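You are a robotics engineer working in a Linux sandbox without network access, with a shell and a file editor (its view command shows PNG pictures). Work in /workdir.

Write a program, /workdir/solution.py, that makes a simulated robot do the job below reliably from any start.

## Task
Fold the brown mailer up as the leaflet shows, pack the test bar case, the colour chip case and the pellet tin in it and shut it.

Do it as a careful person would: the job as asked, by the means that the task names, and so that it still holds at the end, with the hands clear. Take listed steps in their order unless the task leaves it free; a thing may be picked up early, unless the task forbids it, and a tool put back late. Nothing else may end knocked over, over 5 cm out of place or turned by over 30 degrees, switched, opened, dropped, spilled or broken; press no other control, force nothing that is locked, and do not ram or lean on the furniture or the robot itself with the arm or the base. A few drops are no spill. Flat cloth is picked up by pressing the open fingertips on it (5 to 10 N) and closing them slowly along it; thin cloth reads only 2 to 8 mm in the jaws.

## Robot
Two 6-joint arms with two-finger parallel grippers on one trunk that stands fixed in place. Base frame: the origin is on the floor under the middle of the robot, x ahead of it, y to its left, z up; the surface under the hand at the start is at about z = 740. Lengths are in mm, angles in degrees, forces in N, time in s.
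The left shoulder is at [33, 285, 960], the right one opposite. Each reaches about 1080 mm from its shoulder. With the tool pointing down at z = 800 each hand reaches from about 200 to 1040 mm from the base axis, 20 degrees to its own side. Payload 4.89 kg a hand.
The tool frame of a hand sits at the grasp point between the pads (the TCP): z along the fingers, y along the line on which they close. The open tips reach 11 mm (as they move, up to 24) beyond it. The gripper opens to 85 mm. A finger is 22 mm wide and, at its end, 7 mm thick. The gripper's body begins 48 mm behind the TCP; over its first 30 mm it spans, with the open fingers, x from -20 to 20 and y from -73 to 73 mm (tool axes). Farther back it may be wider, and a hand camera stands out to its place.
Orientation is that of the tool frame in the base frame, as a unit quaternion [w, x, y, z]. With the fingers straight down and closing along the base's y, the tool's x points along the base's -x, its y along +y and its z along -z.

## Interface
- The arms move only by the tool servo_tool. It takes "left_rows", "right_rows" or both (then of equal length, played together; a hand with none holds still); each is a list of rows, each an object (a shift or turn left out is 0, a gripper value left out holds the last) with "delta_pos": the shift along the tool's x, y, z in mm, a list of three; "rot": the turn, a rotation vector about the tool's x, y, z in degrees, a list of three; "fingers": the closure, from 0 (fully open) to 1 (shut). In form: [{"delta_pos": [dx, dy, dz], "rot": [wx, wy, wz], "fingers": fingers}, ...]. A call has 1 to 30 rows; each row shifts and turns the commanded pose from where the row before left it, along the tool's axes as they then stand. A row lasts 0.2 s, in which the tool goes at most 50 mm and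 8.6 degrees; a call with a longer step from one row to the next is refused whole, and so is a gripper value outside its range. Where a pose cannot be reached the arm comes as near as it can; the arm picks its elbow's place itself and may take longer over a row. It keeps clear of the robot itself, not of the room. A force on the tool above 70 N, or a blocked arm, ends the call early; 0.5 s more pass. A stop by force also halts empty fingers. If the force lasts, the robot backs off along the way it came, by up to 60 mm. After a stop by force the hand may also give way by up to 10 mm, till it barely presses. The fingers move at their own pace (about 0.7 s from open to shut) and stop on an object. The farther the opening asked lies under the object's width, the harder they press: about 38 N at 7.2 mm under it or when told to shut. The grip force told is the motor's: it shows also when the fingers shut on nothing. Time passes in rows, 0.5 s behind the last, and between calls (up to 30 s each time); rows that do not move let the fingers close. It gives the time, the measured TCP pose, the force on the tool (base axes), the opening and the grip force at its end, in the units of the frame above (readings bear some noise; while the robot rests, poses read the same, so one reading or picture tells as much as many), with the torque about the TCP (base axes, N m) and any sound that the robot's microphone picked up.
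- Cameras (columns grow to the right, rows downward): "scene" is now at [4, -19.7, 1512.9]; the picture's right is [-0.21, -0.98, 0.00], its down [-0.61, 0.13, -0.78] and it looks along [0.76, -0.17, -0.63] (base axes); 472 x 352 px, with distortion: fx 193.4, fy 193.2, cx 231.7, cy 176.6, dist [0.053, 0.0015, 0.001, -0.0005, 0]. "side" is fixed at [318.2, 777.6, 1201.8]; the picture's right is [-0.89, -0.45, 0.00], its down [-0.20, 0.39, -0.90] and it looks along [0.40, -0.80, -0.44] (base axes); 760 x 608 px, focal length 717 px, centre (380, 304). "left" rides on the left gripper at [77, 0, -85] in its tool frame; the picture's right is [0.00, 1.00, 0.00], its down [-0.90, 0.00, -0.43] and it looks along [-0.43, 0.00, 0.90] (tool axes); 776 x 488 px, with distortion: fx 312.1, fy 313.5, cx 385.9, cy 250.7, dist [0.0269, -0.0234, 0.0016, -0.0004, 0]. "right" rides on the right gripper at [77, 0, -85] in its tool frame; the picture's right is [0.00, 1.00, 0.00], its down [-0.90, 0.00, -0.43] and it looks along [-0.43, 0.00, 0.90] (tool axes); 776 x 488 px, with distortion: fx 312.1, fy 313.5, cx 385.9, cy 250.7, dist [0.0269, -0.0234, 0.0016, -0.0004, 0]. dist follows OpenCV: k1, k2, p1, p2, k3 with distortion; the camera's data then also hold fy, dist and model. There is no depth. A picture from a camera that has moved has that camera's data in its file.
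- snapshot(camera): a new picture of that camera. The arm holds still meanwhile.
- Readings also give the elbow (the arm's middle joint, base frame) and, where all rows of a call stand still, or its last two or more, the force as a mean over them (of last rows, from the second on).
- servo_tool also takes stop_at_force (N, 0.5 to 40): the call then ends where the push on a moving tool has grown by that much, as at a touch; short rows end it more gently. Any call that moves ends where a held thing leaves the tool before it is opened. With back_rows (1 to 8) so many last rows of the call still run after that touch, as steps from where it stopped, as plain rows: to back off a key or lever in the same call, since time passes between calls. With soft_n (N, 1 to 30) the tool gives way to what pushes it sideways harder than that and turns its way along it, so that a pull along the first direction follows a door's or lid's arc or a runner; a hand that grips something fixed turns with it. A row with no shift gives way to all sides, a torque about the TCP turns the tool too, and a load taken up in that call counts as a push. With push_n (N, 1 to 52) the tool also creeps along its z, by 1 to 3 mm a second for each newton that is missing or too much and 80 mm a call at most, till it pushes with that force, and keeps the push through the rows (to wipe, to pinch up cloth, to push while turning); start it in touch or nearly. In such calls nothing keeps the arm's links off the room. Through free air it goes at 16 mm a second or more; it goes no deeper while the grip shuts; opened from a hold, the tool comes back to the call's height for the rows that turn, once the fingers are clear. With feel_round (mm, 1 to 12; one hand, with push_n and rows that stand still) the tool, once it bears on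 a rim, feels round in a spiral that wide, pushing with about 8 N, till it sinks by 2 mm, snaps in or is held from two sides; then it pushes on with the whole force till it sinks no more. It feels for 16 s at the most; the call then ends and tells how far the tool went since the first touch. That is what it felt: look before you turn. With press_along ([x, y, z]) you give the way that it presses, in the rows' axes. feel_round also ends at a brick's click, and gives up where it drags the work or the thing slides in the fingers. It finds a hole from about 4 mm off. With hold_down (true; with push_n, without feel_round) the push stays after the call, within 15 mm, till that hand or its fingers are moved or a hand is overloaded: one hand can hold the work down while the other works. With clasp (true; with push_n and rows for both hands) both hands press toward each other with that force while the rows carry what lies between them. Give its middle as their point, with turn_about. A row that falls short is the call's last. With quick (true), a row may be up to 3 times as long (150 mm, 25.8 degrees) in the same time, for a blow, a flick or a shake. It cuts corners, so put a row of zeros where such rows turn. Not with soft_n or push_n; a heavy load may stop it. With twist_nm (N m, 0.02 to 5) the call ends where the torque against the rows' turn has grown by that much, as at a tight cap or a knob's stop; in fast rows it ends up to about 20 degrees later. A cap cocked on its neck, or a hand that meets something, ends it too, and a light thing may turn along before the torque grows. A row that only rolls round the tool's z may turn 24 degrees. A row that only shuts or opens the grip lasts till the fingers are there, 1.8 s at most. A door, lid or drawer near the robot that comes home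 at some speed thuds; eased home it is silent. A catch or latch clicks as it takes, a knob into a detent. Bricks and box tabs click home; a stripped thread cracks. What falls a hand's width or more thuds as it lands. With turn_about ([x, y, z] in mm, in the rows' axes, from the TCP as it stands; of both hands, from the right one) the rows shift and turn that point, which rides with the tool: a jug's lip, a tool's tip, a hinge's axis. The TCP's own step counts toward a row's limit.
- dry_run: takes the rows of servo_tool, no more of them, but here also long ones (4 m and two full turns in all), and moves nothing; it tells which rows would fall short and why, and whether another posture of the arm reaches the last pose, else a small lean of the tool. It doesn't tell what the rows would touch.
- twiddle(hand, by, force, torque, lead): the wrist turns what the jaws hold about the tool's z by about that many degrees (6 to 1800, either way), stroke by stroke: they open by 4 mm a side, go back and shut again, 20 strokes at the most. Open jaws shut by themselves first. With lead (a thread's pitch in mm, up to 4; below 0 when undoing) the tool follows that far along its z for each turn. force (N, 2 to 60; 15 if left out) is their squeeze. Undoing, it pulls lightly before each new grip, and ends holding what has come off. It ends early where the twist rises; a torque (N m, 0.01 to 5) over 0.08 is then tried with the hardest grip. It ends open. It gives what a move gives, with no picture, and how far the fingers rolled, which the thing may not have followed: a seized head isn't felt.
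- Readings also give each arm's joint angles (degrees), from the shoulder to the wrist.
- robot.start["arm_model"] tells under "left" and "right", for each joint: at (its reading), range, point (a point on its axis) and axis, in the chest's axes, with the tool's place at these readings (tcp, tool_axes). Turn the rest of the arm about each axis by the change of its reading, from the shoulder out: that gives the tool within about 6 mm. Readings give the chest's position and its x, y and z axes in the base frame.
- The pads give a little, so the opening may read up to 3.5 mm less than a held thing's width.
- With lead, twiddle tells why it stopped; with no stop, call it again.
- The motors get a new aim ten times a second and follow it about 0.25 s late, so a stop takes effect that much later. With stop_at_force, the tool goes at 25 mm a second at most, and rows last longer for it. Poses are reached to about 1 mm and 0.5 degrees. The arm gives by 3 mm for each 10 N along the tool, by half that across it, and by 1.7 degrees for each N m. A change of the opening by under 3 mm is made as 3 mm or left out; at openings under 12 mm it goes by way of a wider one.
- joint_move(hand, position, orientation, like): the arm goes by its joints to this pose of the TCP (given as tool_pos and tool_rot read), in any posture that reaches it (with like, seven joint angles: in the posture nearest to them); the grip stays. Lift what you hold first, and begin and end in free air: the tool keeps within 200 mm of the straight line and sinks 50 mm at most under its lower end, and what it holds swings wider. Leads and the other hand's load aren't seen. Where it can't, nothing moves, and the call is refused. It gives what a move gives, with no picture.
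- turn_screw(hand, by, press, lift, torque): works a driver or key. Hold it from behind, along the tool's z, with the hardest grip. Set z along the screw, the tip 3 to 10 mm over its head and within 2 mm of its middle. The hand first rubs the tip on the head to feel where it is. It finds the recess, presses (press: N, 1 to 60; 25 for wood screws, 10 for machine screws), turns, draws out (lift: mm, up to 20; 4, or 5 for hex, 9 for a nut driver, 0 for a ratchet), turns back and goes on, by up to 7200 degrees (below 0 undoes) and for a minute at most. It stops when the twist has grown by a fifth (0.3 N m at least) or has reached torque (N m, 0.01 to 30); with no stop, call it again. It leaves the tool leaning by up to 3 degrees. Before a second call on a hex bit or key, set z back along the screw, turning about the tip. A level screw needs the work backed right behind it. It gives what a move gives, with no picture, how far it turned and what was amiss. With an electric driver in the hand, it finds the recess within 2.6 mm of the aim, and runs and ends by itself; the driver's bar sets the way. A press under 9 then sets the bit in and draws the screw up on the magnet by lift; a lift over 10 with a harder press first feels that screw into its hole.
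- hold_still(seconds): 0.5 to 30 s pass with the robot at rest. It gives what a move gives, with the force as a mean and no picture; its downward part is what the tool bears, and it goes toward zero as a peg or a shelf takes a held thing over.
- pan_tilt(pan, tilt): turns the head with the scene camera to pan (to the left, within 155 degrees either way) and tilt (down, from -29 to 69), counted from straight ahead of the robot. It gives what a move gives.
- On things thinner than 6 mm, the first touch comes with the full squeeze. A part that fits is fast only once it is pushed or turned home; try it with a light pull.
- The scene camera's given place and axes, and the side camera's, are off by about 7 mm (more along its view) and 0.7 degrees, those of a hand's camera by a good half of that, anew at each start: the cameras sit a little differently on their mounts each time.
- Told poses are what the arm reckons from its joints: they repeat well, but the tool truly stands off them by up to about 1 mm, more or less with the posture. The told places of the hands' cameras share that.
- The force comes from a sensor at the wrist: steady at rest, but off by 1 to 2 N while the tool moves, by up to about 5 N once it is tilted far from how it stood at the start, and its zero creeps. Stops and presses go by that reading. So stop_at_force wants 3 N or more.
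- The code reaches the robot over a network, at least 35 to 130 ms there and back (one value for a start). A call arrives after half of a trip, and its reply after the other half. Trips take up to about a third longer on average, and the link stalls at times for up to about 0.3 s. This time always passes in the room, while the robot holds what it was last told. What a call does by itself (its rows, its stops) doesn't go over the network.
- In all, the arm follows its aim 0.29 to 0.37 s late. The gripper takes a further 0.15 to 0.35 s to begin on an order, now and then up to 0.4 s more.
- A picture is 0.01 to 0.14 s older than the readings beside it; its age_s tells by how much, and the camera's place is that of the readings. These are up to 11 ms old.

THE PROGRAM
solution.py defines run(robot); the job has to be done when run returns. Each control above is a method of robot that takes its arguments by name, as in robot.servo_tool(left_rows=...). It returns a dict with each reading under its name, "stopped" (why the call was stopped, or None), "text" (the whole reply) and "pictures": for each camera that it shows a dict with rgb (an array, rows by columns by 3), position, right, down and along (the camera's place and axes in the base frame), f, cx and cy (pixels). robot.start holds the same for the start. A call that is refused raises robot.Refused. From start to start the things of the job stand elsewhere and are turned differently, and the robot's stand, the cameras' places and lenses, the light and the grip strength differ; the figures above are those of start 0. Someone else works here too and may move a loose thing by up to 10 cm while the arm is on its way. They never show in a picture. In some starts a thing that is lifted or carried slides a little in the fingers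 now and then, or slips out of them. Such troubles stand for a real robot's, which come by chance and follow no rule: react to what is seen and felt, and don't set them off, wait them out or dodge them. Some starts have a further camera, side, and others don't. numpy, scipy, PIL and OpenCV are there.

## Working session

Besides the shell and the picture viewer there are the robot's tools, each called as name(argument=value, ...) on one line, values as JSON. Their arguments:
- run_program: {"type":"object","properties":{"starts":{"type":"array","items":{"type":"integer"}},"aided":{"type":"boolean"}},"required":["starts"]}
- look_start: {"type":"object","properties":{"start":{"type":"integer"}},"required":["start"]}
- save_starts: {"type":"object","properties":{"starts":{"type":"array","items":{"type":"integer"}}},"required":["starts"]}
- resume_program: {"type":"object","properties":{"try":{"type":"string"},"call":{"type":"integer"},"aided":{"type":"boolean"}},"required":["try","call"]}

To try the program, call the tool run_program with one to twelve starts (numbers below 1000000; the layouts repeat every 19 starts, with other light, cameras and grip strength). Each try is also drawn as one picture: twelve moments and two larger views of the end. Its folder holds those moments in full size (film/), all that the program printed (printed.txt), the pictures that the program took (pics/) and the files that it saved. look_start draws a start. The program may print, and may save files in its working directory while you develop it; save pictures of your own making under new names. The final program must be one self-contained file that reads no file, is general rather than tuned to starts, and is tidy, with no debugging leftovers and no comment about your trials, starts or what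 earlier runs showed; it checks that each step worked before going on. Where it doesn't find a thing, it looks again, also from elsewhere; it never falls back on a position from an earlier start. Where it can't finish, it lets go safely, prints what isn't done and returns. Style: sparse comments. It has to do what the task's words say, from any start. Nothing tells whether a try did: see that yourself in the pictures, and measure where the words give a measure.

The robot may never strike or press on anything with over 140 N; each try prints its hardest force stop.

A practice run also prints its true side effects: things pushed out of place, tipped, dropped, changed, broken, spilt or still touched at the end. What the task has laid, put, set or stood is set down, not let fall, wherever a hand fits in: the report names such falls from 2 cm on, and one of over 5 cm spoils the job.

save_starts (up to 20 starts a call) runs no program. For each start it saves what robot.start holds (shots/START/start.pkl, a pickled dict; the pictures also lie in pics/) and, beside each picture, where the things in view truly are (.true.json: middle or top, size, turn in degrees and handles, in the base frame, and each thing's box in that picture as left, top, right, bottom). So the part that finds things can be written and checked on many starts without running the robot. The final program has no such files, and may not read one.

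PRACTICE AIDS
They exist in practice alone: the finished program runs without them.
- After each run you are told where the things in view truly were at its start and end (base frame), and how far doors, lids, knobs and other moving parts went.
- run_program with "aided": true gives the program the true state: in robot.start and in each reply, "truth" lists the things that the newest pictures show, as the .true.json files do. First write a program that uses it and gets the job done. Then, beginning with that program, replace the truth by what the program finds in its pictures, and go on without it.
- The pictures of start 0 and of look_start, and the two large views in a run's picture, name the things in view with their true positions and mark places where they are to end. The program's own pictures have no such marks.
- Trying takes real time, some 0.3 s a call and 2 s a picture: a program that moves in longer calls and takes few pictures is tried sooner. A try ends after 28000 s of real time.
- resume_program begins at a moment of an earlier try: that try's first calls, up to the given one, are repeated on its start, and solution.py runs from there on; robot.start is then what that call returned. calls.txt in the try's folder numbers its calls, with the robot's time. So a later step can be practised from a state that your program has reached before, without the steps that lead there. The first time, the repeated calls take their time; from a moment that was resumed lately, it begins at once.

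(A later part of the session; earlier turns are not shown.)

View /workdir/tmp/scenes.png

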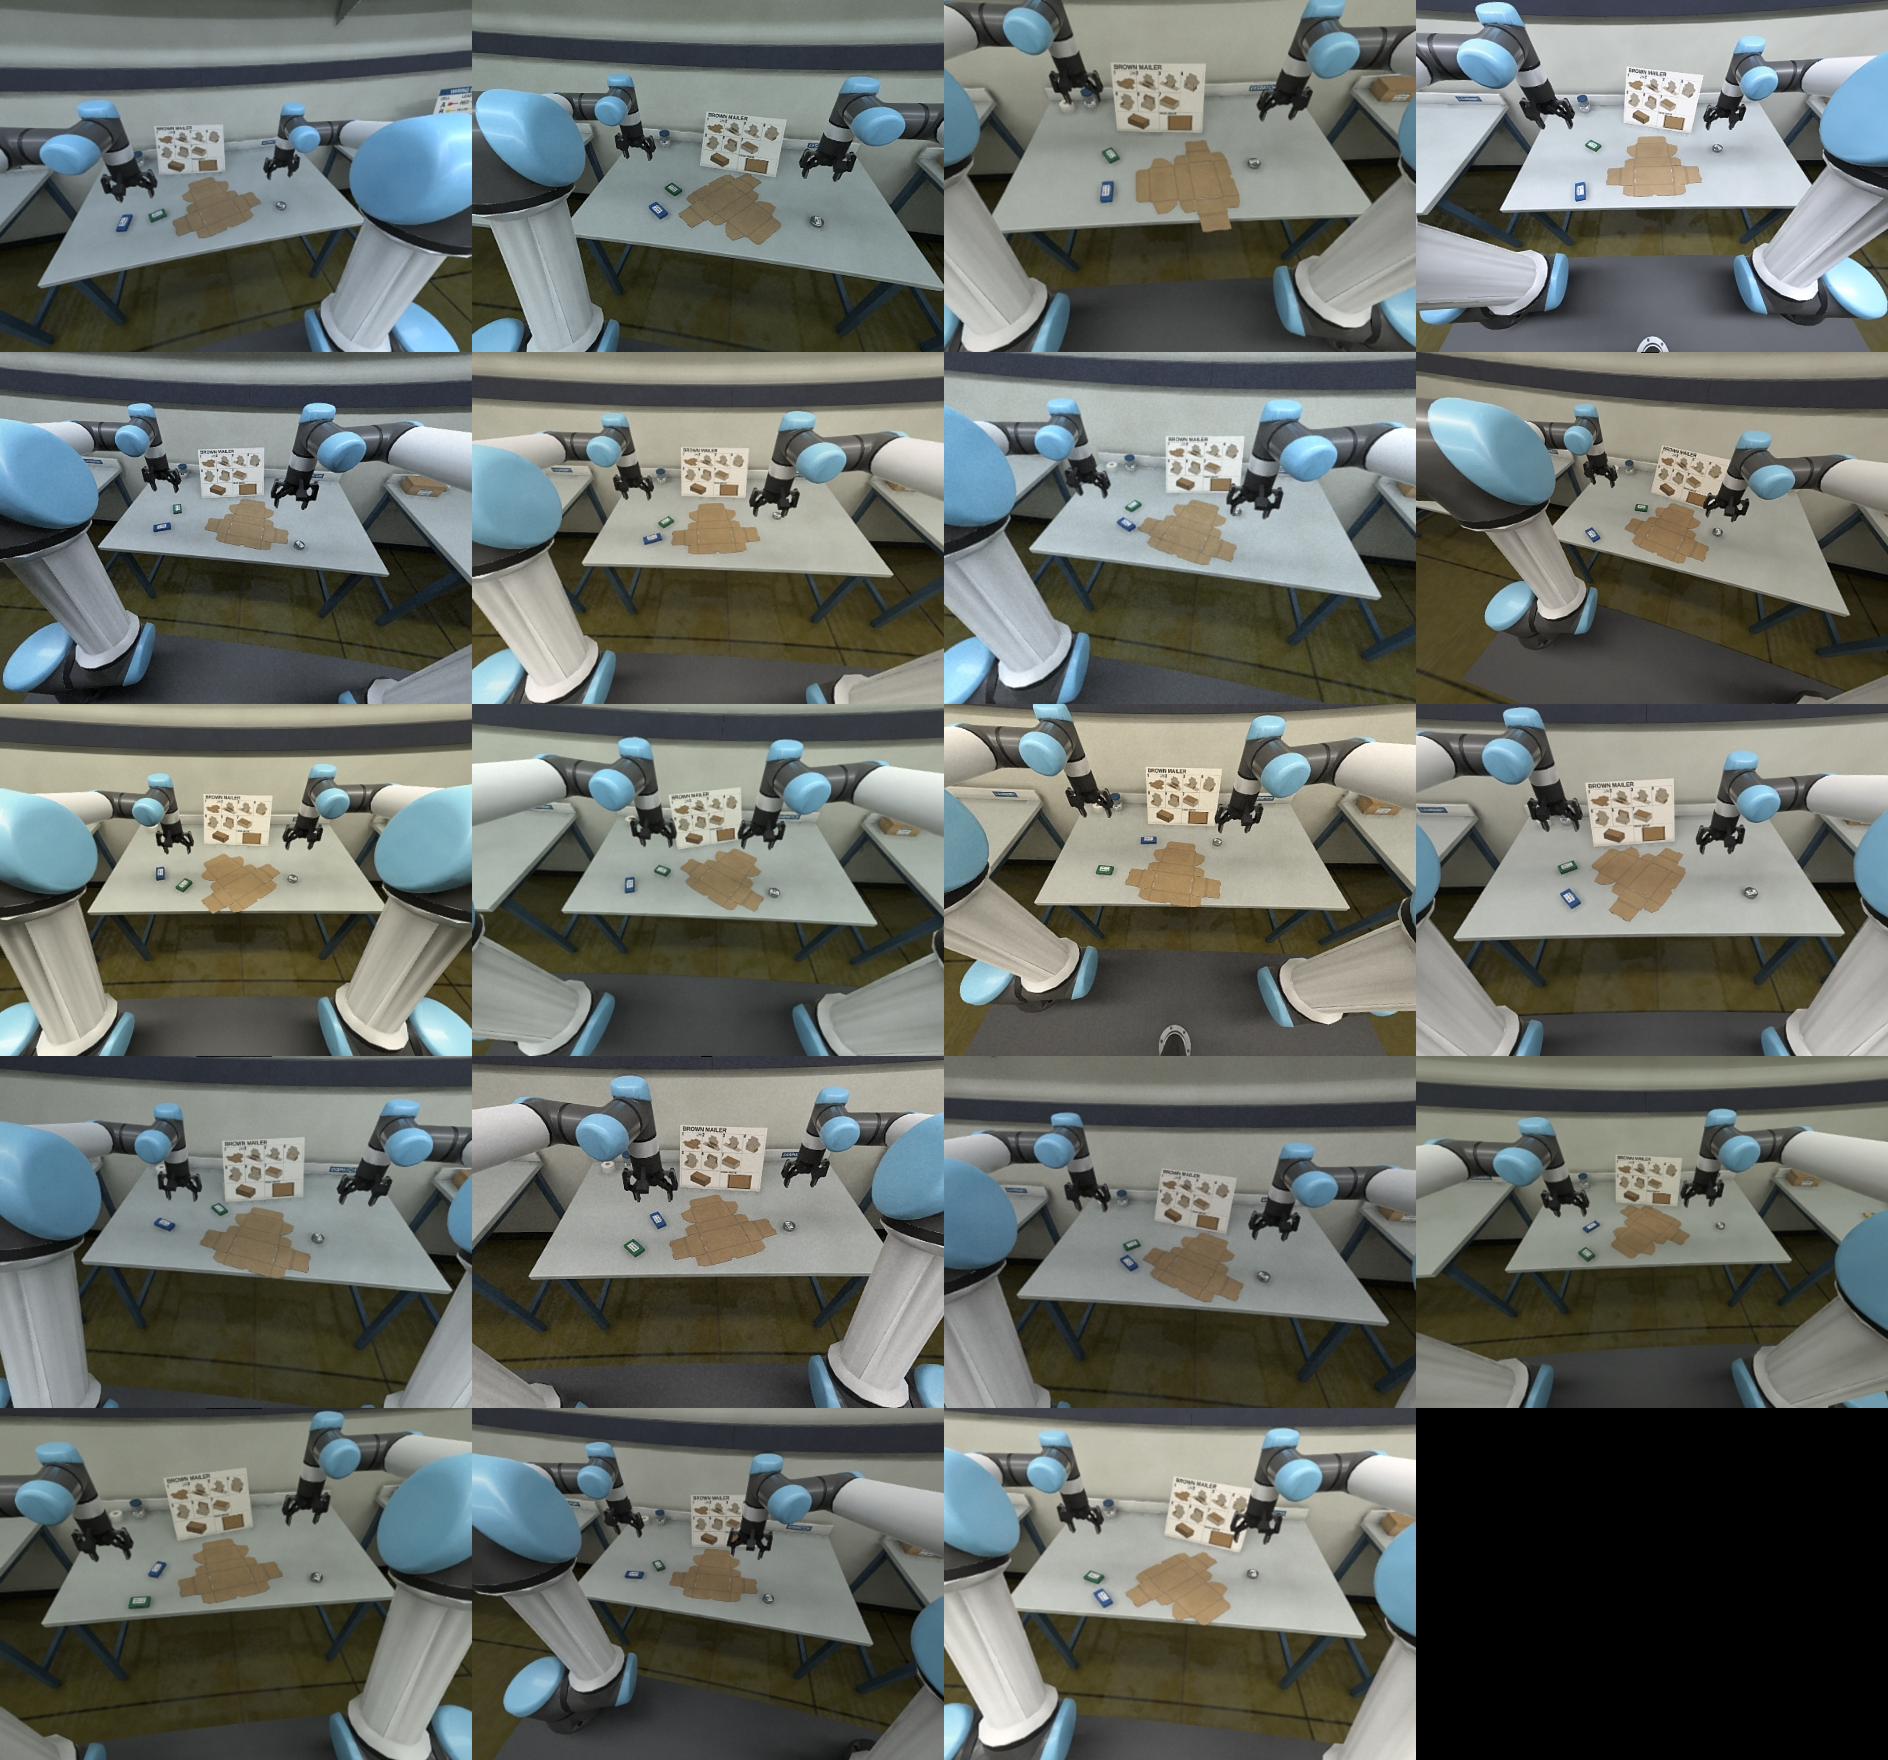

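```bash
cd /workdir; python3 - <<'E'
import pickle, json, glob
import numpy as np
acc={}
for i in range(19):
    th={}
    for f in glob.glob(f'shots/{i}/pics/*.true.json'):
        for t in json.load(open(f))['things']: th[t['name']]=t
    m=th['brown mailer']; 
    # refine yaw from parts
    c=np.array(m['centre'][:2]); a=np.radians(m['yaw'])
    R=np.array([[np.cos(a),np.sin(a)],[-np.sin(a),np.cos(a)]])
    for n,t in th.items():
        if 'moves' in t:
            d=acc.setdefault(n,{'c':[],'p':[],'h':[],'ax':[],'so':t['shut_open']})
            d['c'].append(R@(np.array(t['centre'][:2])-c)); d['p'].append(R@(np.array(t['pivot'][:2])-c)); d['ax'].append(R@np.array(t['axis'][:2]))
            if 'handles' in t: d['h'].append(R@(np.array(t['handles'][0][:2])-c))
np.set_printoptions(precision=1,suppress=True)
for n,d in sorted(acc.items()):
    print(n,len(d['c']),'c',np.mean(d['c'],0),'p',np.mean(d['p'],0),'ax',np.mean(d['ax'],0),'h',np.mean(d['h'],0) if d['h'] else None,d['so'])
E
mkdir -p dev; cat > dev/lib0.py <<'E'
import numpy as np, pickle, time
from scipy.spatial.transform import Rotation as Rot
from PIL import Image
np.set_printoptions(precision=1, suppress=True, linewidth=200)
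def q2R(q): return Rot.from_quat([q[1],q[2],q[3],q[0]]).as_matrix()
def R2q(R):
    x,y,z,w=Rot.from_matrix(R).as_quat(); return [w,x,y,z]
def unit(v): v=np.asarray(v,float); return v/np.linalg.norm(v)
def frame(z,y):
    z=unit(z); y=np.asarray(y,float); y=unit(y-z*(y@z)); return np.c_[np.cross(y,z),y,z]
def rot(axis,deg): return Rot.from_rotvec(unit(axis)*np.radians(deg)).as_matrix()
DOWN=frame([0,0,-1],[0,1,0])
class Bot:
    def __init__(s,robot):
        s.r=robot; s.last=robot.start
    def pose(s,h): return np.array(s.last[h+'_tool_pos']),q2R(s.last[h+'_tool_rot'])
    def rows(s,p0,R0,p1,R1,step=40,turn=8,n=None):
        rv=Rot.from_matrix(R0.T@R1).as_rotvec()
        if n is None: n=max(1,int(np.ceil(max(np.linalg.norm(p1-p0)/step,np.degrees(np.linalg.norm(rv))/turn))))
        out=[];R=R0
        for i in range(n):
            out.append({'delta_pos':(R.T@(p1-p0)/n).tolist(),'rot':np.degrees(rv/n).tolist()})
            R=R@Rot.from_rotvec(rv/n).as_matrix()
        return out
    def go(s,h,p,R=None,f=None,step=40,**kw):
        p0,R0=s.pose(h); R=R0 if R is None else R
        rows=s.rows(p0,R0,np.array(p,float),R,step)
        if f is not None: rows[0]['fingers']=f
        for i in range(0,len(rows),30):
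            s.last=s.r.servo_tool(**{h+'_rows':rows[i:i+30]},**kw)
            if s.last['stopped']: print('stopped',s.last['stopped']); break
        return s.last
    def snap(s,c,name=None):
        r=s.r.snapshot(camera=c); p=r['pictures'][c]
        if name: pickle.dump(r,open(name+'.pkl','wb'))
        return r
E
cat > dev/e1.py <<'E'
def run(robot):
    b=Bot(robot)
    print([ (t['name']) for t in robot.start['truth']] if 'truth' in robot.start else None)
    r=b.go('left',[800,60,1000],rot([0,1,0],-25)@DOWN)
    print(r['text']); print(list(r['pictures']), list(r))
    r=b.snap('left'); print(r['text'])
    b.go('left',[900,0,950],rot([0,1,0],-30)@DOWN)
    b.snap('left')
    b.go('left',[700,250,1000],DOWN,f=1)
    b.snap('left')
    # blank from above
    b.go('right',[700,-90,1000],rot([0,1,0],25)@DOWN,f=0)
    b.snap('right','top1')
    b.go('right',[640,-200,830],rot([0,1,0],25)@DOWN)
    b.snap('right','top2')
    b.go('right',[560,-100,830],rot([0,1,0],25)@DOWN)
    b.snap('right','top3')
    b.go('right',[800,-50,880],rot([0,1,0],25)@DOWN)
    b.snap('right','top4')
    b.snap('side')
    import os; print(os.getcwd(), os.listdir('.'))
E
cat dev/lib0.py dev/e1.py > solution.py
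```

```text
brown mailer back wall 8 c [-0.2 88.2] p [-0.1 56.6] ax [1. 0.] h None [90.0, 0.0]
brown mailer front wall 16 c [  0.1 -87.8] p [ -0.  -56.6] ax [-1. -0.] h None [90.0, 0.0]
brown mailer left back ear 12 c [-119.9   86.4] p [-95.1  88.7] ax [-0.  1.] h [-139.5   82.4] [90.0, 0.0]
brown mailer left front ear 14 c [-119.8  -86.7] p [-94.7 -88.8] ax [-0.  1.] h [-139.  -83.] [90.0, 0.0]
brown mailer left inner wall 15 c [-199.    -0.1] p [-168.    -0.1] ax [-0.  1.] h [-222.2   -0.1] [90.0, 0.0]
brown mailer left lid wing 6 c [-110.3  174.8] p [-87.2 172.9] ax [-0.  1.] h [-132.9  186.2] [90.0, 0.0]
brown mailer left outer wall 15 c [-129.8   -0.1] p [-98.3  -0.1] ax [-0.  1.] h None [90.0, 0.0]
brown mailer left wall top 17 c [-164.8   -0.2] p [-161.2   -0.1] ax [-0.  1.] h None [90.0, 0.0]
brown mailer lid 6 c [ -0.1 174.4] p [ -0.2 119.6] ax [1. 0.] h None [90.0, 0.0]
brown mailer right back ear 12 c [119.8  87.1] p [94.7 88.9] ax [ 0. -1.] h [139.2  83.1] [90.0, 0.0]
brown mailer right front ear 17 c [120.2 -86.4] p [ 95.1 -88.7] ax [ 0. -1.] h [139.6 -82.6] [90.0, 0.0]
brown mailer right inner wall 18 c [199.3   0.3] p [168.2   0.3] ax [ 0. -1.] h [222.5   0.3] [90.0, 0.0]
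brown mailer right lid wing 12 c [110.2 175. ] p [ 87. 173.] ax [ 0. -1.] h [132.7 186.4] [90.0, 0.0]
brown mailer right outer wall 18 c [130.    0.2] p [98.4  0.2] ax [ 0. -1.] h None [90.0, 0.0]
brown mailer right wall top 18 c [164.8   0.2] p [161.4   0.3] ax [ 0. -1.] h None [90.0, 0.0]
brown mailer tuck flap 4 c [ -0.1 256.8] p [  0.2 228.9] ax [1. 0.] h [  0.1 277. ] [90.0, 0.0]
```

run_program(starts=[0], aided=true)

```text
start 0: the program ran to its end; ended at 15 s after 15 calls; force stops 0; side effects: none; picture: runs/002_start0/film.png
truly, at the start (base frame, mm): brown mailer middle [683.0, -95.0, 741.0], turned -75.0 degrees; test bar case middle [701.0, 358.0, 749.0], turned 173.0 degrees; brown mailer inside top [687.0, -94.0, 743.0], turned -75.0 degrees; colour chip case middle [714.0, 210.0, 748.0], turned 110.0 degrees; pellet tin middle [647.0, -422.0, 749.0], turned -138.0 degrees; brown mailer right front ear middle [631.0, -234.0, 741.0], turned to -0.0 degrees (shut 90.0, open 0.0); brown mailer right inner wall middle [736.0, -287.0, 741.0], turned to 0.0 degrees (shut 90.0, open 0.0); brown mailer right wall top middle [727.0, -254.0, 741.0], turned to 0.0 degrees (shut 90.0, open 0.0); brown mailer right outer wall middle [718.0, -221.0, 741.0], turned to -0.0 degrees (shut 90.0, open 0.0); brown mailer front wall middle [598.0, -119.0, 741.0], turned to 0.0 degrees (shut 90.0, open 0.0); brown mailer left inner wall middle [630.0, 97.0, 741.0], turned to 0.0 degrees (shut 90.0, open 0.0); brown mailer right back ear middle [798.0, -188.0, 741.0], turned to 0.0 degrees (shut 90.0, open 0.0); brown mailer left wall top middle [639.0, 64.0, 741.0], turned to 0.0 degrees (shut 90.0, open 0.0); brown mailer left front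 ear middle [568.0, -3.0, 741.0], turned to -0.0 degrees (shut 90.0, open 0.0); brown mailer left outer wall middle [648.0, 30.0, 741.0], turned to -0.0 degrees (shut 90.0, open 0.0); brown mailer left back ear middle [735.0, 43.0, 741.0], turned to 0.0 degrees (shut 90.0, open 0.0)
truly, at the end (base frame, mm): brown mailer middle [683.0, -95.0, 741.0], turned -75.0 degrees; test bar case middle [701.0, 358.0, 749.0], turned 173.0 degrees; brown mailer inside top [687.0, -94.0, 743.0], turned -75.0 degrees; colour chip case middle [714.0, 210.0, 748.0], turned 110.0 degrees; pellet tin middle [647.0, -422.0, 749.0], turned -138.0 degrees; brown mailer back wall middle [768.0, -72.0, 741.0], turned to -0.0 degrees (shut 90.0, open 0.0); brown mailer lid middle [851.0, -49.0, 741.0], turned to -0.0 degrees (shut 90.0, open 0.0); brown mailer left back ear middle [735.0, 43.0, 741.0], turned to 0.0 degrees (shut 90.0, open 0.0); brown mailer left lid wing middle [822.0, 57.0, 741.0], turned to 0.0 degrees (shut 90.0, open 0.0); brown mailer right back ear middle [798.0, -188.0, 741.0], turned to 0.0 degrees (shut 90.0, open 0.0); brown mailer right lid wing middle [881.0, -155.0, 741.0], turned to 0.0 degrees (shut 90.0, open 0.0); brown mailer tuck flap middle [931.0, -27.0, 741.0], turned to -0.0 degrees (shut 90.0, open 0.0); brown mailer left outer wall middle [648.0, 30.0, 741.0], turned to -0.0 degrees (shut 90.0, open 0.0); brown mailer right outer wall middle [718.0, -221.0, 741.0], turned to -0.0 degrees (shut 90.0, open 0.0); brown mailer left wall top middle [639.0, 64.0, 741.0], turned to 0.0 degrees (shut 90.0, open 0.0); brown mailer front wall middle [598.0, -119.0, 741.0], turned to 0.0 degrees (shut 90.0, open 0.0)
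truly, parts that move: brown mailer right front ear turns from 90 (shut) to 0 (open) degrees: -0 at the start, -0 to -0 on the way, -0 at the end; brown mailer right inner wall turns from 90 (shut) to 0 (open) degrees: 0 at the start, 0 to 0 on the way, 0 at the end; brown mailer right wall top turns from 90 (shut) to 0 (open) degrees: 0 at the start, 0 to 0 on the way, 0 at the end; brown mailer right outer wall turns from 90 (shut) to 0 (open) degrees: -0 at the start, -0 to -0 on the way, -0 at the end; brown mailer front wall turns from 90 (shut) to 0 (open) degrees: 0 at the start, 0 to 0 on the way, 0 at the end; brown mailer left inner wall turns from 90 (shut) to 0 (open) degrees: 0 at the start, 0 to 0 on the way, 0 at the end; brown mailer right back ear turns from 90 (shut) to 0 (open) degrees: 0 at the start, 0 to 0 on the way, 0 at the end; brown mailer left wall top turns from 90 (shut) to 0 (open) degrees: 0 at the start, 0 to 0 on the way, 0 at the end
['brown mailer', 'test bar case', 'brown mailer inside', 'colour chip case', 'pellet tin', 'brown mailer right front ear', 'brown mailer right inner wall', 'brown mailer right wall top', 'brown mailer right outer wall', 'brown mailer front wall', 'brown mailer left inner wall', 'brown mailer right back ear', 'brown mailer left wall top', 'brown mailer left front ear', 'brown mailer left outer wall', 'brown mailer left back ear']
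time: 2.4
left_tool_pos: [799.6, 60.7, 1000.5]
left_tool_rot: [0.215, -0.002, 0.977, 0.002]
left_ft_force: [-0.4, 0.4, -0.5]
left_moment: [-0.07, -0.06, -0.05]
left_opening: 85.1
left_gripper_force: 0.1
left_joint angles: [18.9, 36.9, 0.0, 70.8, 131.2, 98.1, 17.5]
left_elbow: [299.0, 329.9, 1300.1]
right_tool_pos: [606.3, -355.7, 997.7]
right_tool_rot: [0.0, 0.001, 1.0, 0.0]
right_ft_force: [0.2, 0.1, 0.0]
right_moment: [-0.01, 0.03, -0.01]
right_opening: 85.1
right_gripper_force: 0.0
right_joint angles: [-7.3, 9.1, 0.0, 101.8, 110.9, 90.0, -7.3]
right_elbow: [128.1, -422.1, 1380.2]
left joints allow a turn about the tool's z of: [190.0, -150.0]
chest position: [-0.3, -0.1, 959.9]
chest axes: [[1.0, -0.0001, 0.0], [0.0001, 1.0, 0.0], [0.0, 0.0, 1.0]]
head pan, tilt: [-12.3, 38.8]
[] ['stopped', 'text', 'time', 'left_tool_pos', 'left_tool_rot', 'left_ft_force', 'left_moment', 'left_opening', 'left_gripper_force', 'left_joint angles', 'left_elbow', 'right_tool_pos', 'right_tool_rot', 'right_ft_force', 'right_moment', 'right_opening', 'right_gripper_force', 'right_joint angles', 'right_elbow', "left joints allow a turn about the tool's z of", 'chest position', 'chest axes', 'head pan, tilt', 'truth', 'pictures']
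taken
/workdir/runs/002_start0 ['top3.pkl', '.link', 'solution.py', 'top4.pkl', 'top2.pkl', 'printed.txt', 'top1.pkl', 'pics']
```

```bash
cd /workdir; ls -R runs/002_start0 | head -60; cat runs/002_start0/calls.txt | cut -c1-300
```

```text
runs/002_start0:
calls.txt
film
film.png
pics
printed.txt
solution.py
top1.pkl
top2.pkl
top3.pkl
top4.pkl

runs/002_start0/film:
00_0s.png
01_0s.png
02_7s.png
03_7s.png
04_7s.png
05_7s.png
06_13s.png
07_13s.png
08_13s.png
09_13s.png
10_15s.png
11_15s.png

runs/002_start0/pics:
000_left.json
000_left.png
000_right.json
000_right.png
000_scene.json
000_scene.png
000_side.json
000_side.png
002_left.json
002_left.png
004_left.json
004_left.png
007_left.json
007_left.png
009_right.json
009_right.png
011_right.json
011_right.png
014_right.json
014_right.png
016_right.json
016_right.png
017_side.json
017_side.png
1 2.4 s servo_tool
2 2.5 s snapshot
3 4.1 s servo_tool
4 4.1 s snapshot
5 6.7 s servo_tool
6 6.8 s snapshot
7 9.1 s servo_tool
8 9.2 s snapshot
9 11.1 s servo_tool
10 11.2 s snapshot
11 12.8 s servo_tool
12 12.8 s snapshot
13 15.1 s servo_tool
14 15.2 s snapshot
15 15.3 s snapshot
```

View /workdir/runs/002_start0/film.png

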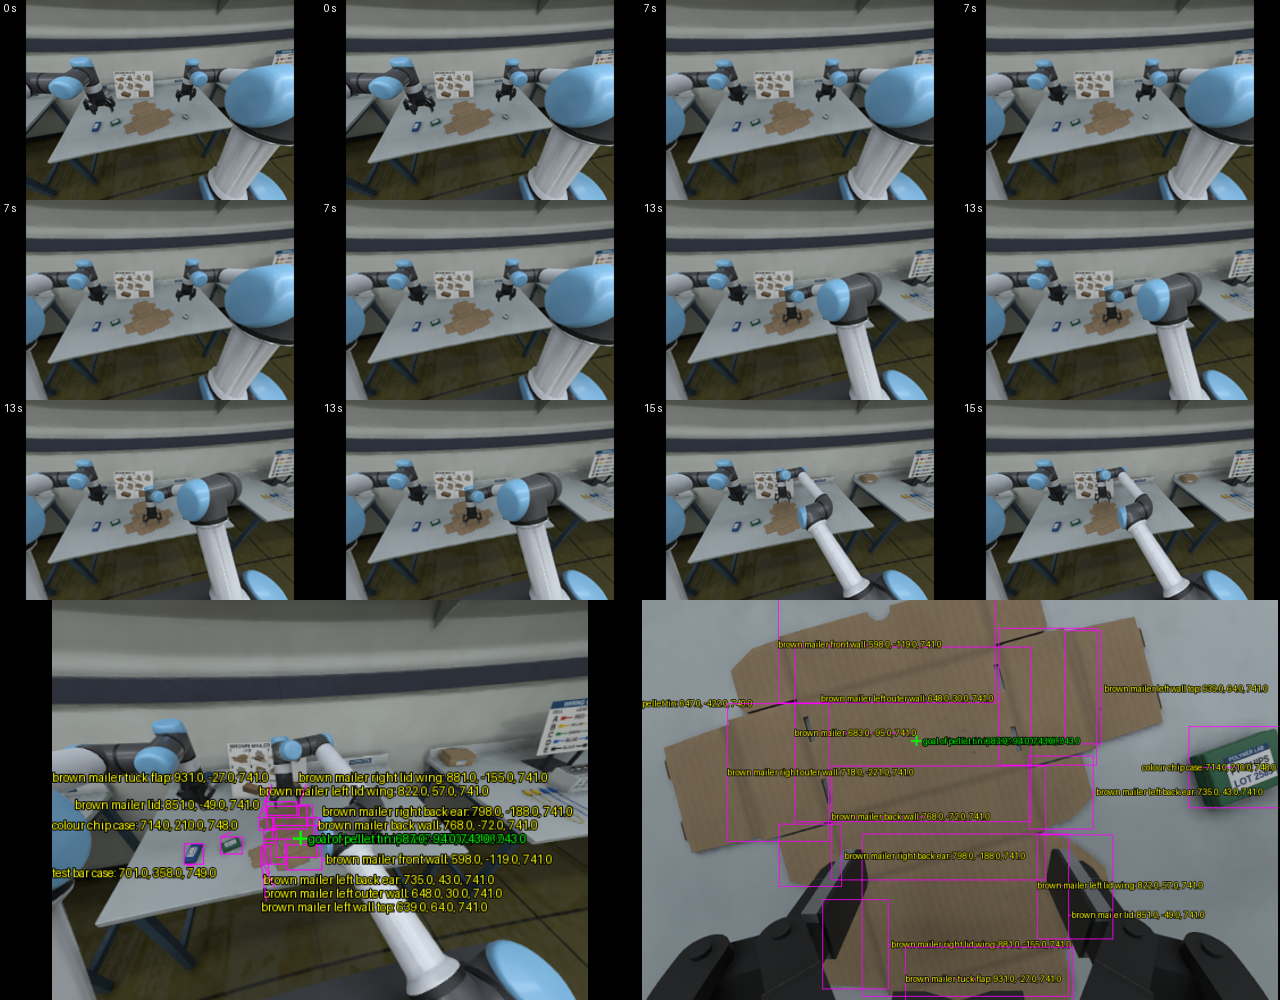

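```bash
cd /workdir; python3 - <<'E'
from PIL import Image
d='runs/002_start0/pics/'
im=Image.open(d+'004_left.png').rotate(180).resize((776*2,488*2),Image.LANCZOS); im.save('tmp/a.png')
W=Image.new('RGB',(776*2,488*2))
for i,n in enumerate(['009_right','011_right','014_right','007_left']):
    W.paste(Image.open(d+n+'.png'),((i%2)*776,(i//2)*488))
W.save('tmp/b.png')
E
```

```text
(no output)
```

View /workdir/tmp/a.png

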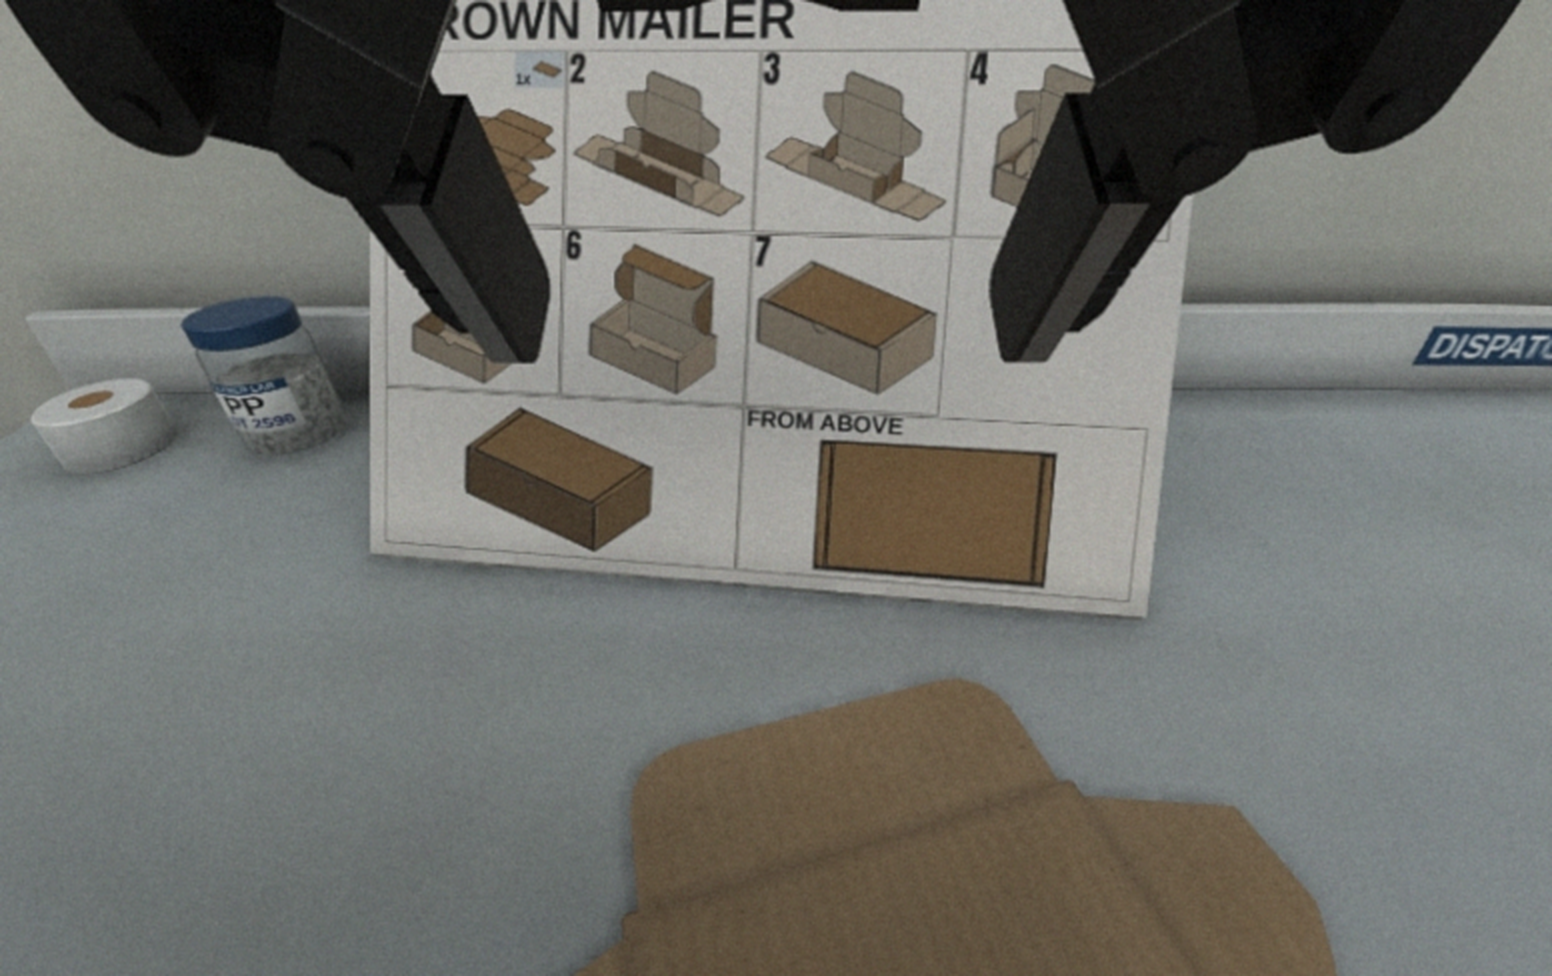

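View /workdir/tmp/b.png

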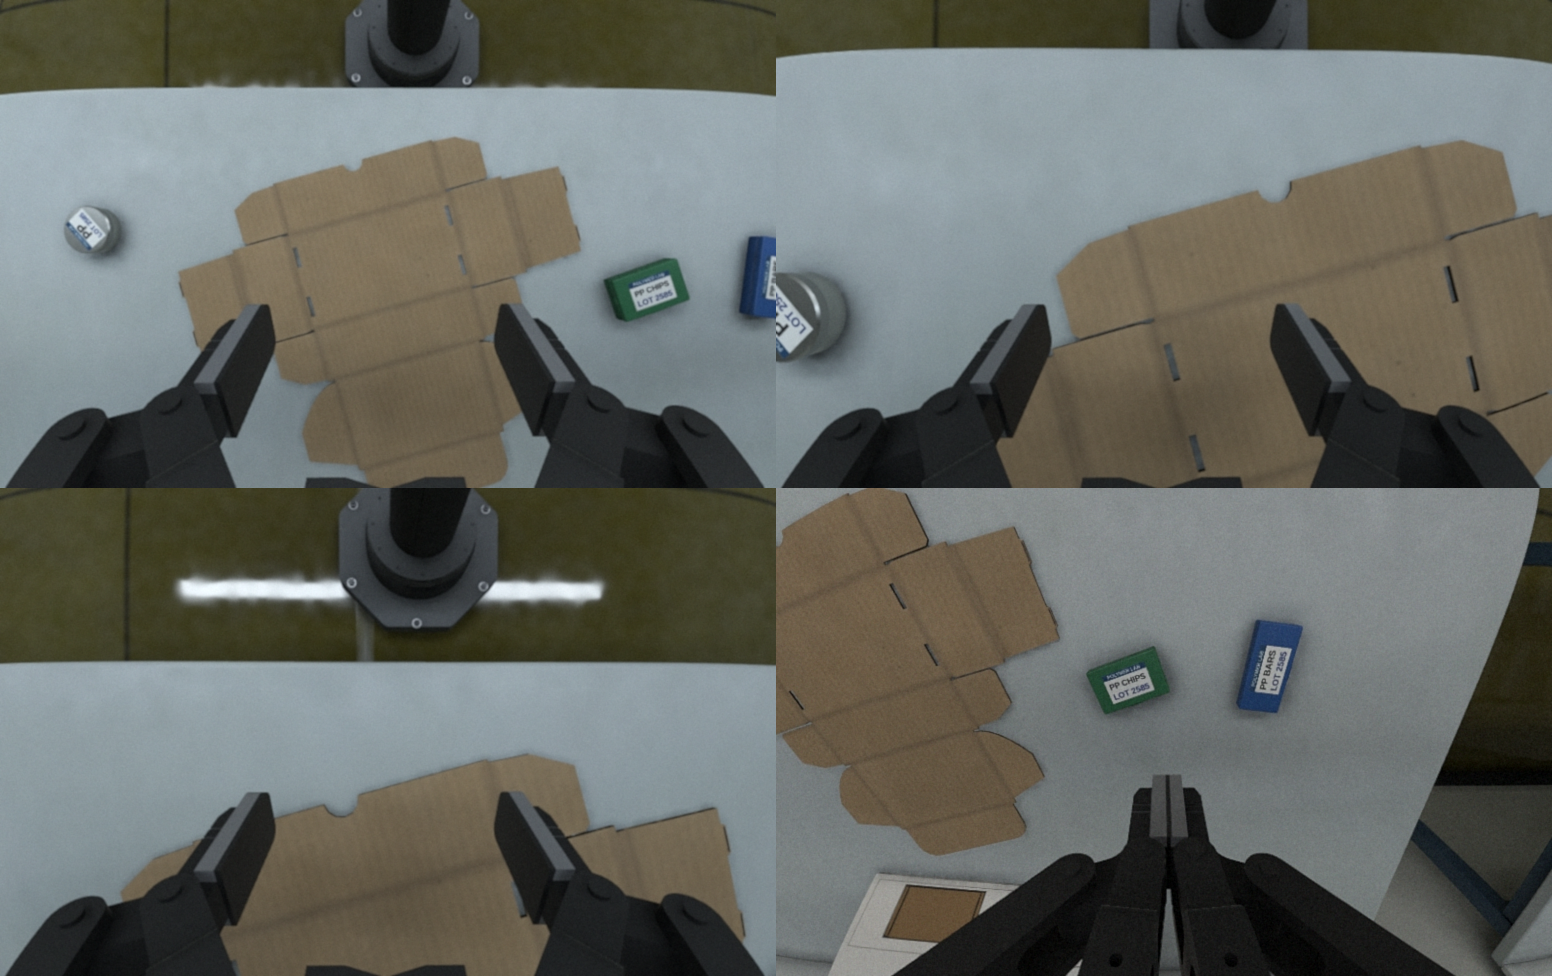

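```bash
cd /workdir; cat > dev/util.py <<'E'
import numpy as np, cv2, json, pickle
from PIL import Image
def load(path):
    c=json.load(open(path+'.json')); c={k:(np.array(v) if isinstance(v,list) else v) for k,v in c.items()}
    c['rgb']=np.array(Image.open(path+'.png').convert('RGB')); return c
def project(c,P):
    P=np.asarray(P,float)-c['position']
    z=P@c['along']; x=P@c['right']/z; y=P@c['down']/z
    k1,k2,p1,p2,k3=c.get('dist',[0]*5)
    r2=x*x+y*y; g=1+k1*r2+k2*r2*r2+k3*r2**3
    xd=x*g+2*p1*x*y+p2*(r2+2*x*x); yd=y*g+p1*(r2+2*y*y)+2*p2*x*y
    return np.stack([c['f']*xd+c['cx'],c.get('fy',c['f'])*yd+c['cy']],-1)
def ortho(c,cen,yaw,ur,vr,z,res):
    a=np.radians(yaw); U=np.array([np.cos(a),np.sin(a),0]); V=np.array([-np.sin(a),np.cos(a),0])
    u=np.arange(ur[0],ur[1],res); v=np.arange(vr[1],vr[0],-res)
    P=np.array([cen[0],cen[1],z])+u[None,:,None]*U+v[:,None,None]*V
    m=project(c,P).astype(np.float32)
    return cv2.remap(c['rgb'],m[...,0],m[...,1],cv2.INTER_CUBIC)
def grid(im,ur,vr,res,step=20):
    im=im.copy()
    for u in range(int(np.ceil(ur[0]/step))*step,int(ur[1]),step):
        x=int(round((u-ur[0])/res)); im[::4,x]=(255,255,0); cv2.putText(im,str(u),(x+1,10),0,0.35,(255,0,0))
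    for v in range(int(np.ceil((vr[0]+1)/step))*step,int(vr[1]),step):
        y=int(round((vr[1]-v)/res)); im[y,::4]=(255,255,0); cv2.putText(im,str(v),(0,y-1),0,0.35,(255,0,0))
    return im
E
python3 - <<'E'
import sys; sys.path.insert(0,'dev')
from util import *
import glob
print(glob.glob('runs/002_start0/pics/*right.png'))
c=load('runs/002_start0/pics/016_right')
ur=(-250,250);vr=(-140,300)
im=ortho(c,(683,-95),-74.6,ur,vr,742.6,0.35)
Image.fromarray(grid(im,ur,vr,0.35)).save('tmp/a.png')
c=load('runs/002_start0/pics/009_right')
im=ortho(c,(683,-95),-74.6,ur,vr,742.6,0.35)
Image.fromarray(grid(im,ur,vr,0.35)).save('tmp/b.png')
E
```

```text
['runs/002_start0/pics/011_right.png', 'runs/002_start0/pics/016_right.png', 'runs/002_start0/pics/000_right.png', 'runs/002_start0/pics/009_right.png', 'runs/002_start0/pics/014_right.png']
```

View /workdir/tmp/a.png

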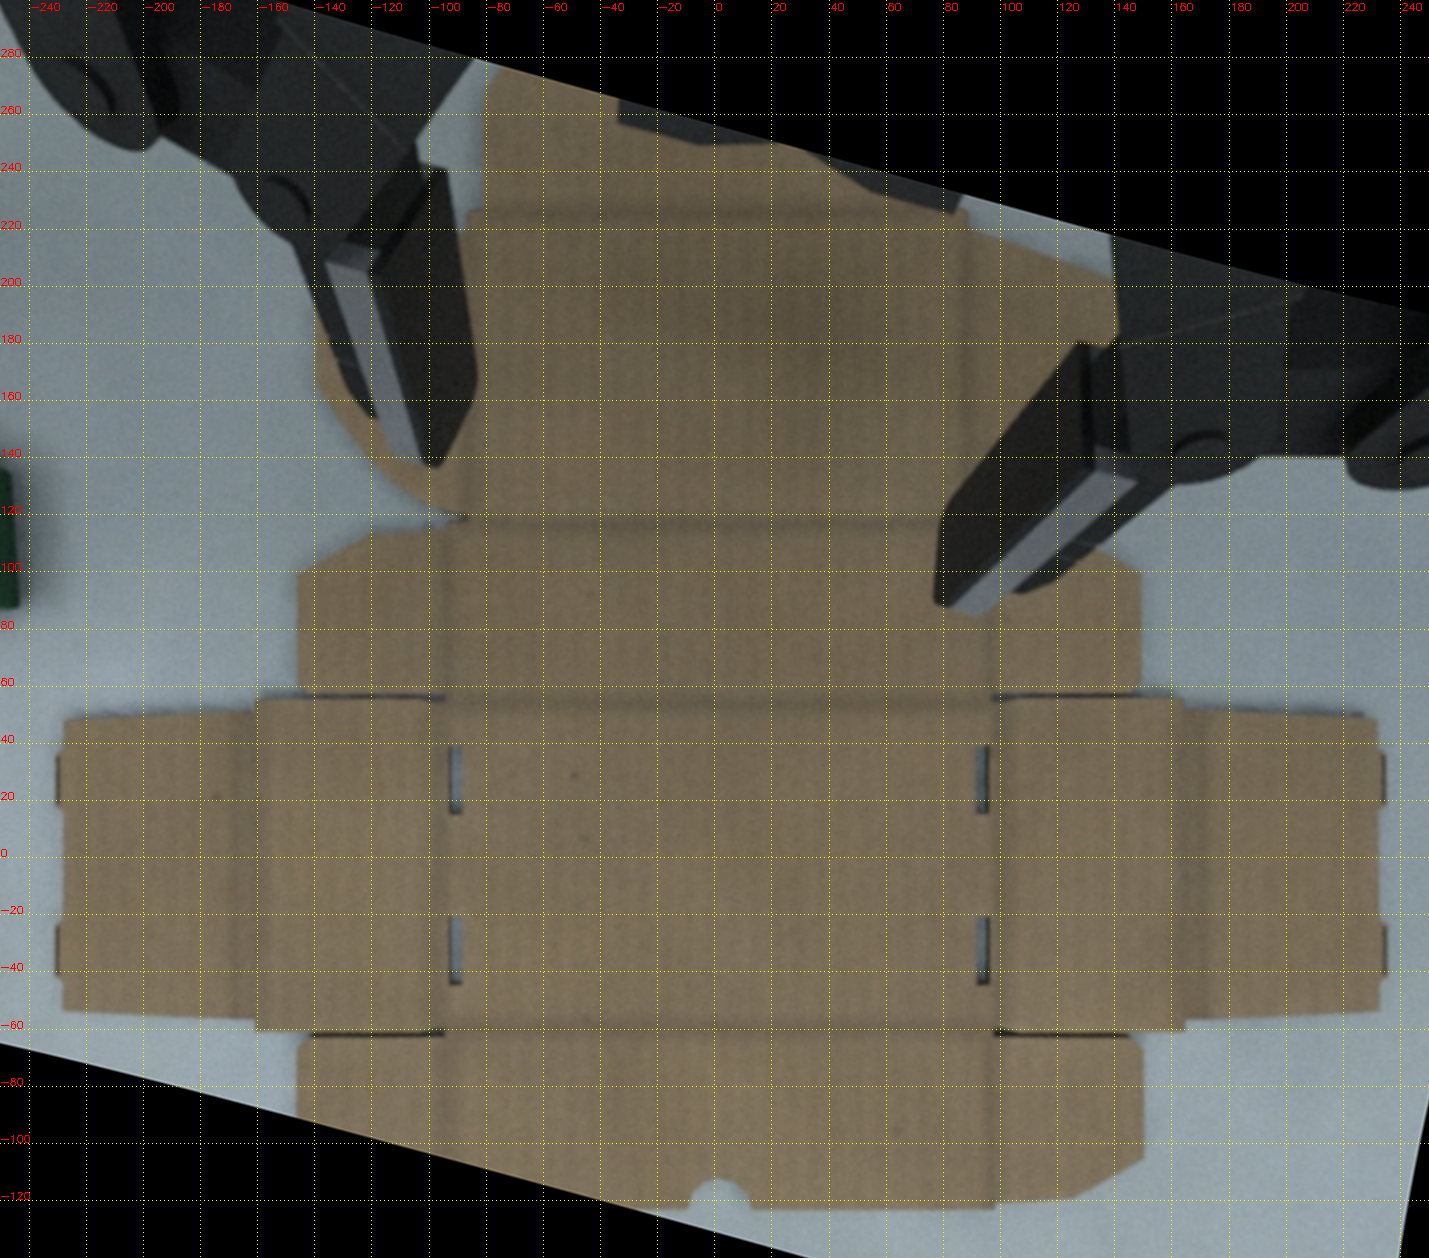

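```bash
cd /workdir; cat >> dev/lib0.py <<'E'
    def show(s,tag=''):
        r=s.last; o=f"{tag:14s} t={r['time']:.1f}"
        for h in ('left','right'):
            o+=f" | {h[0]} p={np.array(r[h+'_tool_pos'])} F={np.array(r[h+'_ft_force'])} o={r[h+'_opening']}"
        print(o, r['stopped'] or '')
    def truth(s,cam=None):
        r=s.r.snapshot(camera=cam) if cam else s.last
        th={t['name'].replace('brown mailer ',''):t for t in r['truth']}
        m=th.get('brown mailer',{})
        print('   T',m.get('centre'),m.get('yaw'),m.get('tilt'),{n:t['now'] for n,t in sorted(th.items()) if 'now' in t and abs(t['now'])>0.5})
        return th
    def raw(s,**kw):
        s.last=s.r.servo_tool(**kw); return s.last
E
cat > dev/e2.py <<'E'
def run(robot):
    b=Bot(robot); t0=time.time()
    b.go('right',[683,-95,800],DOWN,f=1); b.show('above')
    b.go('right',[683,-95,775],DOWN); b.show('above')
    b.go('right',[683,-95,750],DOWN,step=2,stop_at_force=4); b.show('touch'); print(b.last['text'])
    b.raw(right_rows=[{}]*3); b.show('zero')
    b.raw(right_rows=[{'delta_pos':[0,0,2]},{},{}]); b.show('+2')
    b.raw(right_rows=[{}]*3); b.show('zero')
    b.raw(right_rows=[{}]*3); b.show('zero')
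    b.raw(right_rows=[{'delta_pos':[0,0,2]},{},{}]); b.show('+2')
    b.raw(right_rows=[{}]*3); b.show('zero')
    b.raw(right_rows=[{'delta_pos':[0,0,-4]},{},{}]); b.show('-4')
    b.raw(right_rows=[{'delta_pos':[0,0,-20],'fingers':0},{},{},{},{}]); b.show('open')
    b.go('right',[683,-95,740],DOWN,step=2,stop_at_force=4); b.show('touch')
    b.raw(right_rows=[{}]*3,push_n=10); b.show('push'); print(b.last['text']); b.truth()
    b.raw(right_rows=[{'rot':[0,0,3]}]*5,push_n=10); b.show('turn'); b.truth(); b.truth('side')
    b.raw(right_rows=[{'delta_pos':[0,10,0]}]*9,push_n=10); b.show('drag'); print(b.last['text']); b.truth(); b.truth('side')
    b.raw(right_rows=[{'delta_pos':[0,0,-20]}]*3); b.show('up'); b.truth('scene')
    print(time.time()-t0)
E
cat dev/lib0.py dev/e2.py > solution.py
```

```text
(no output)
```

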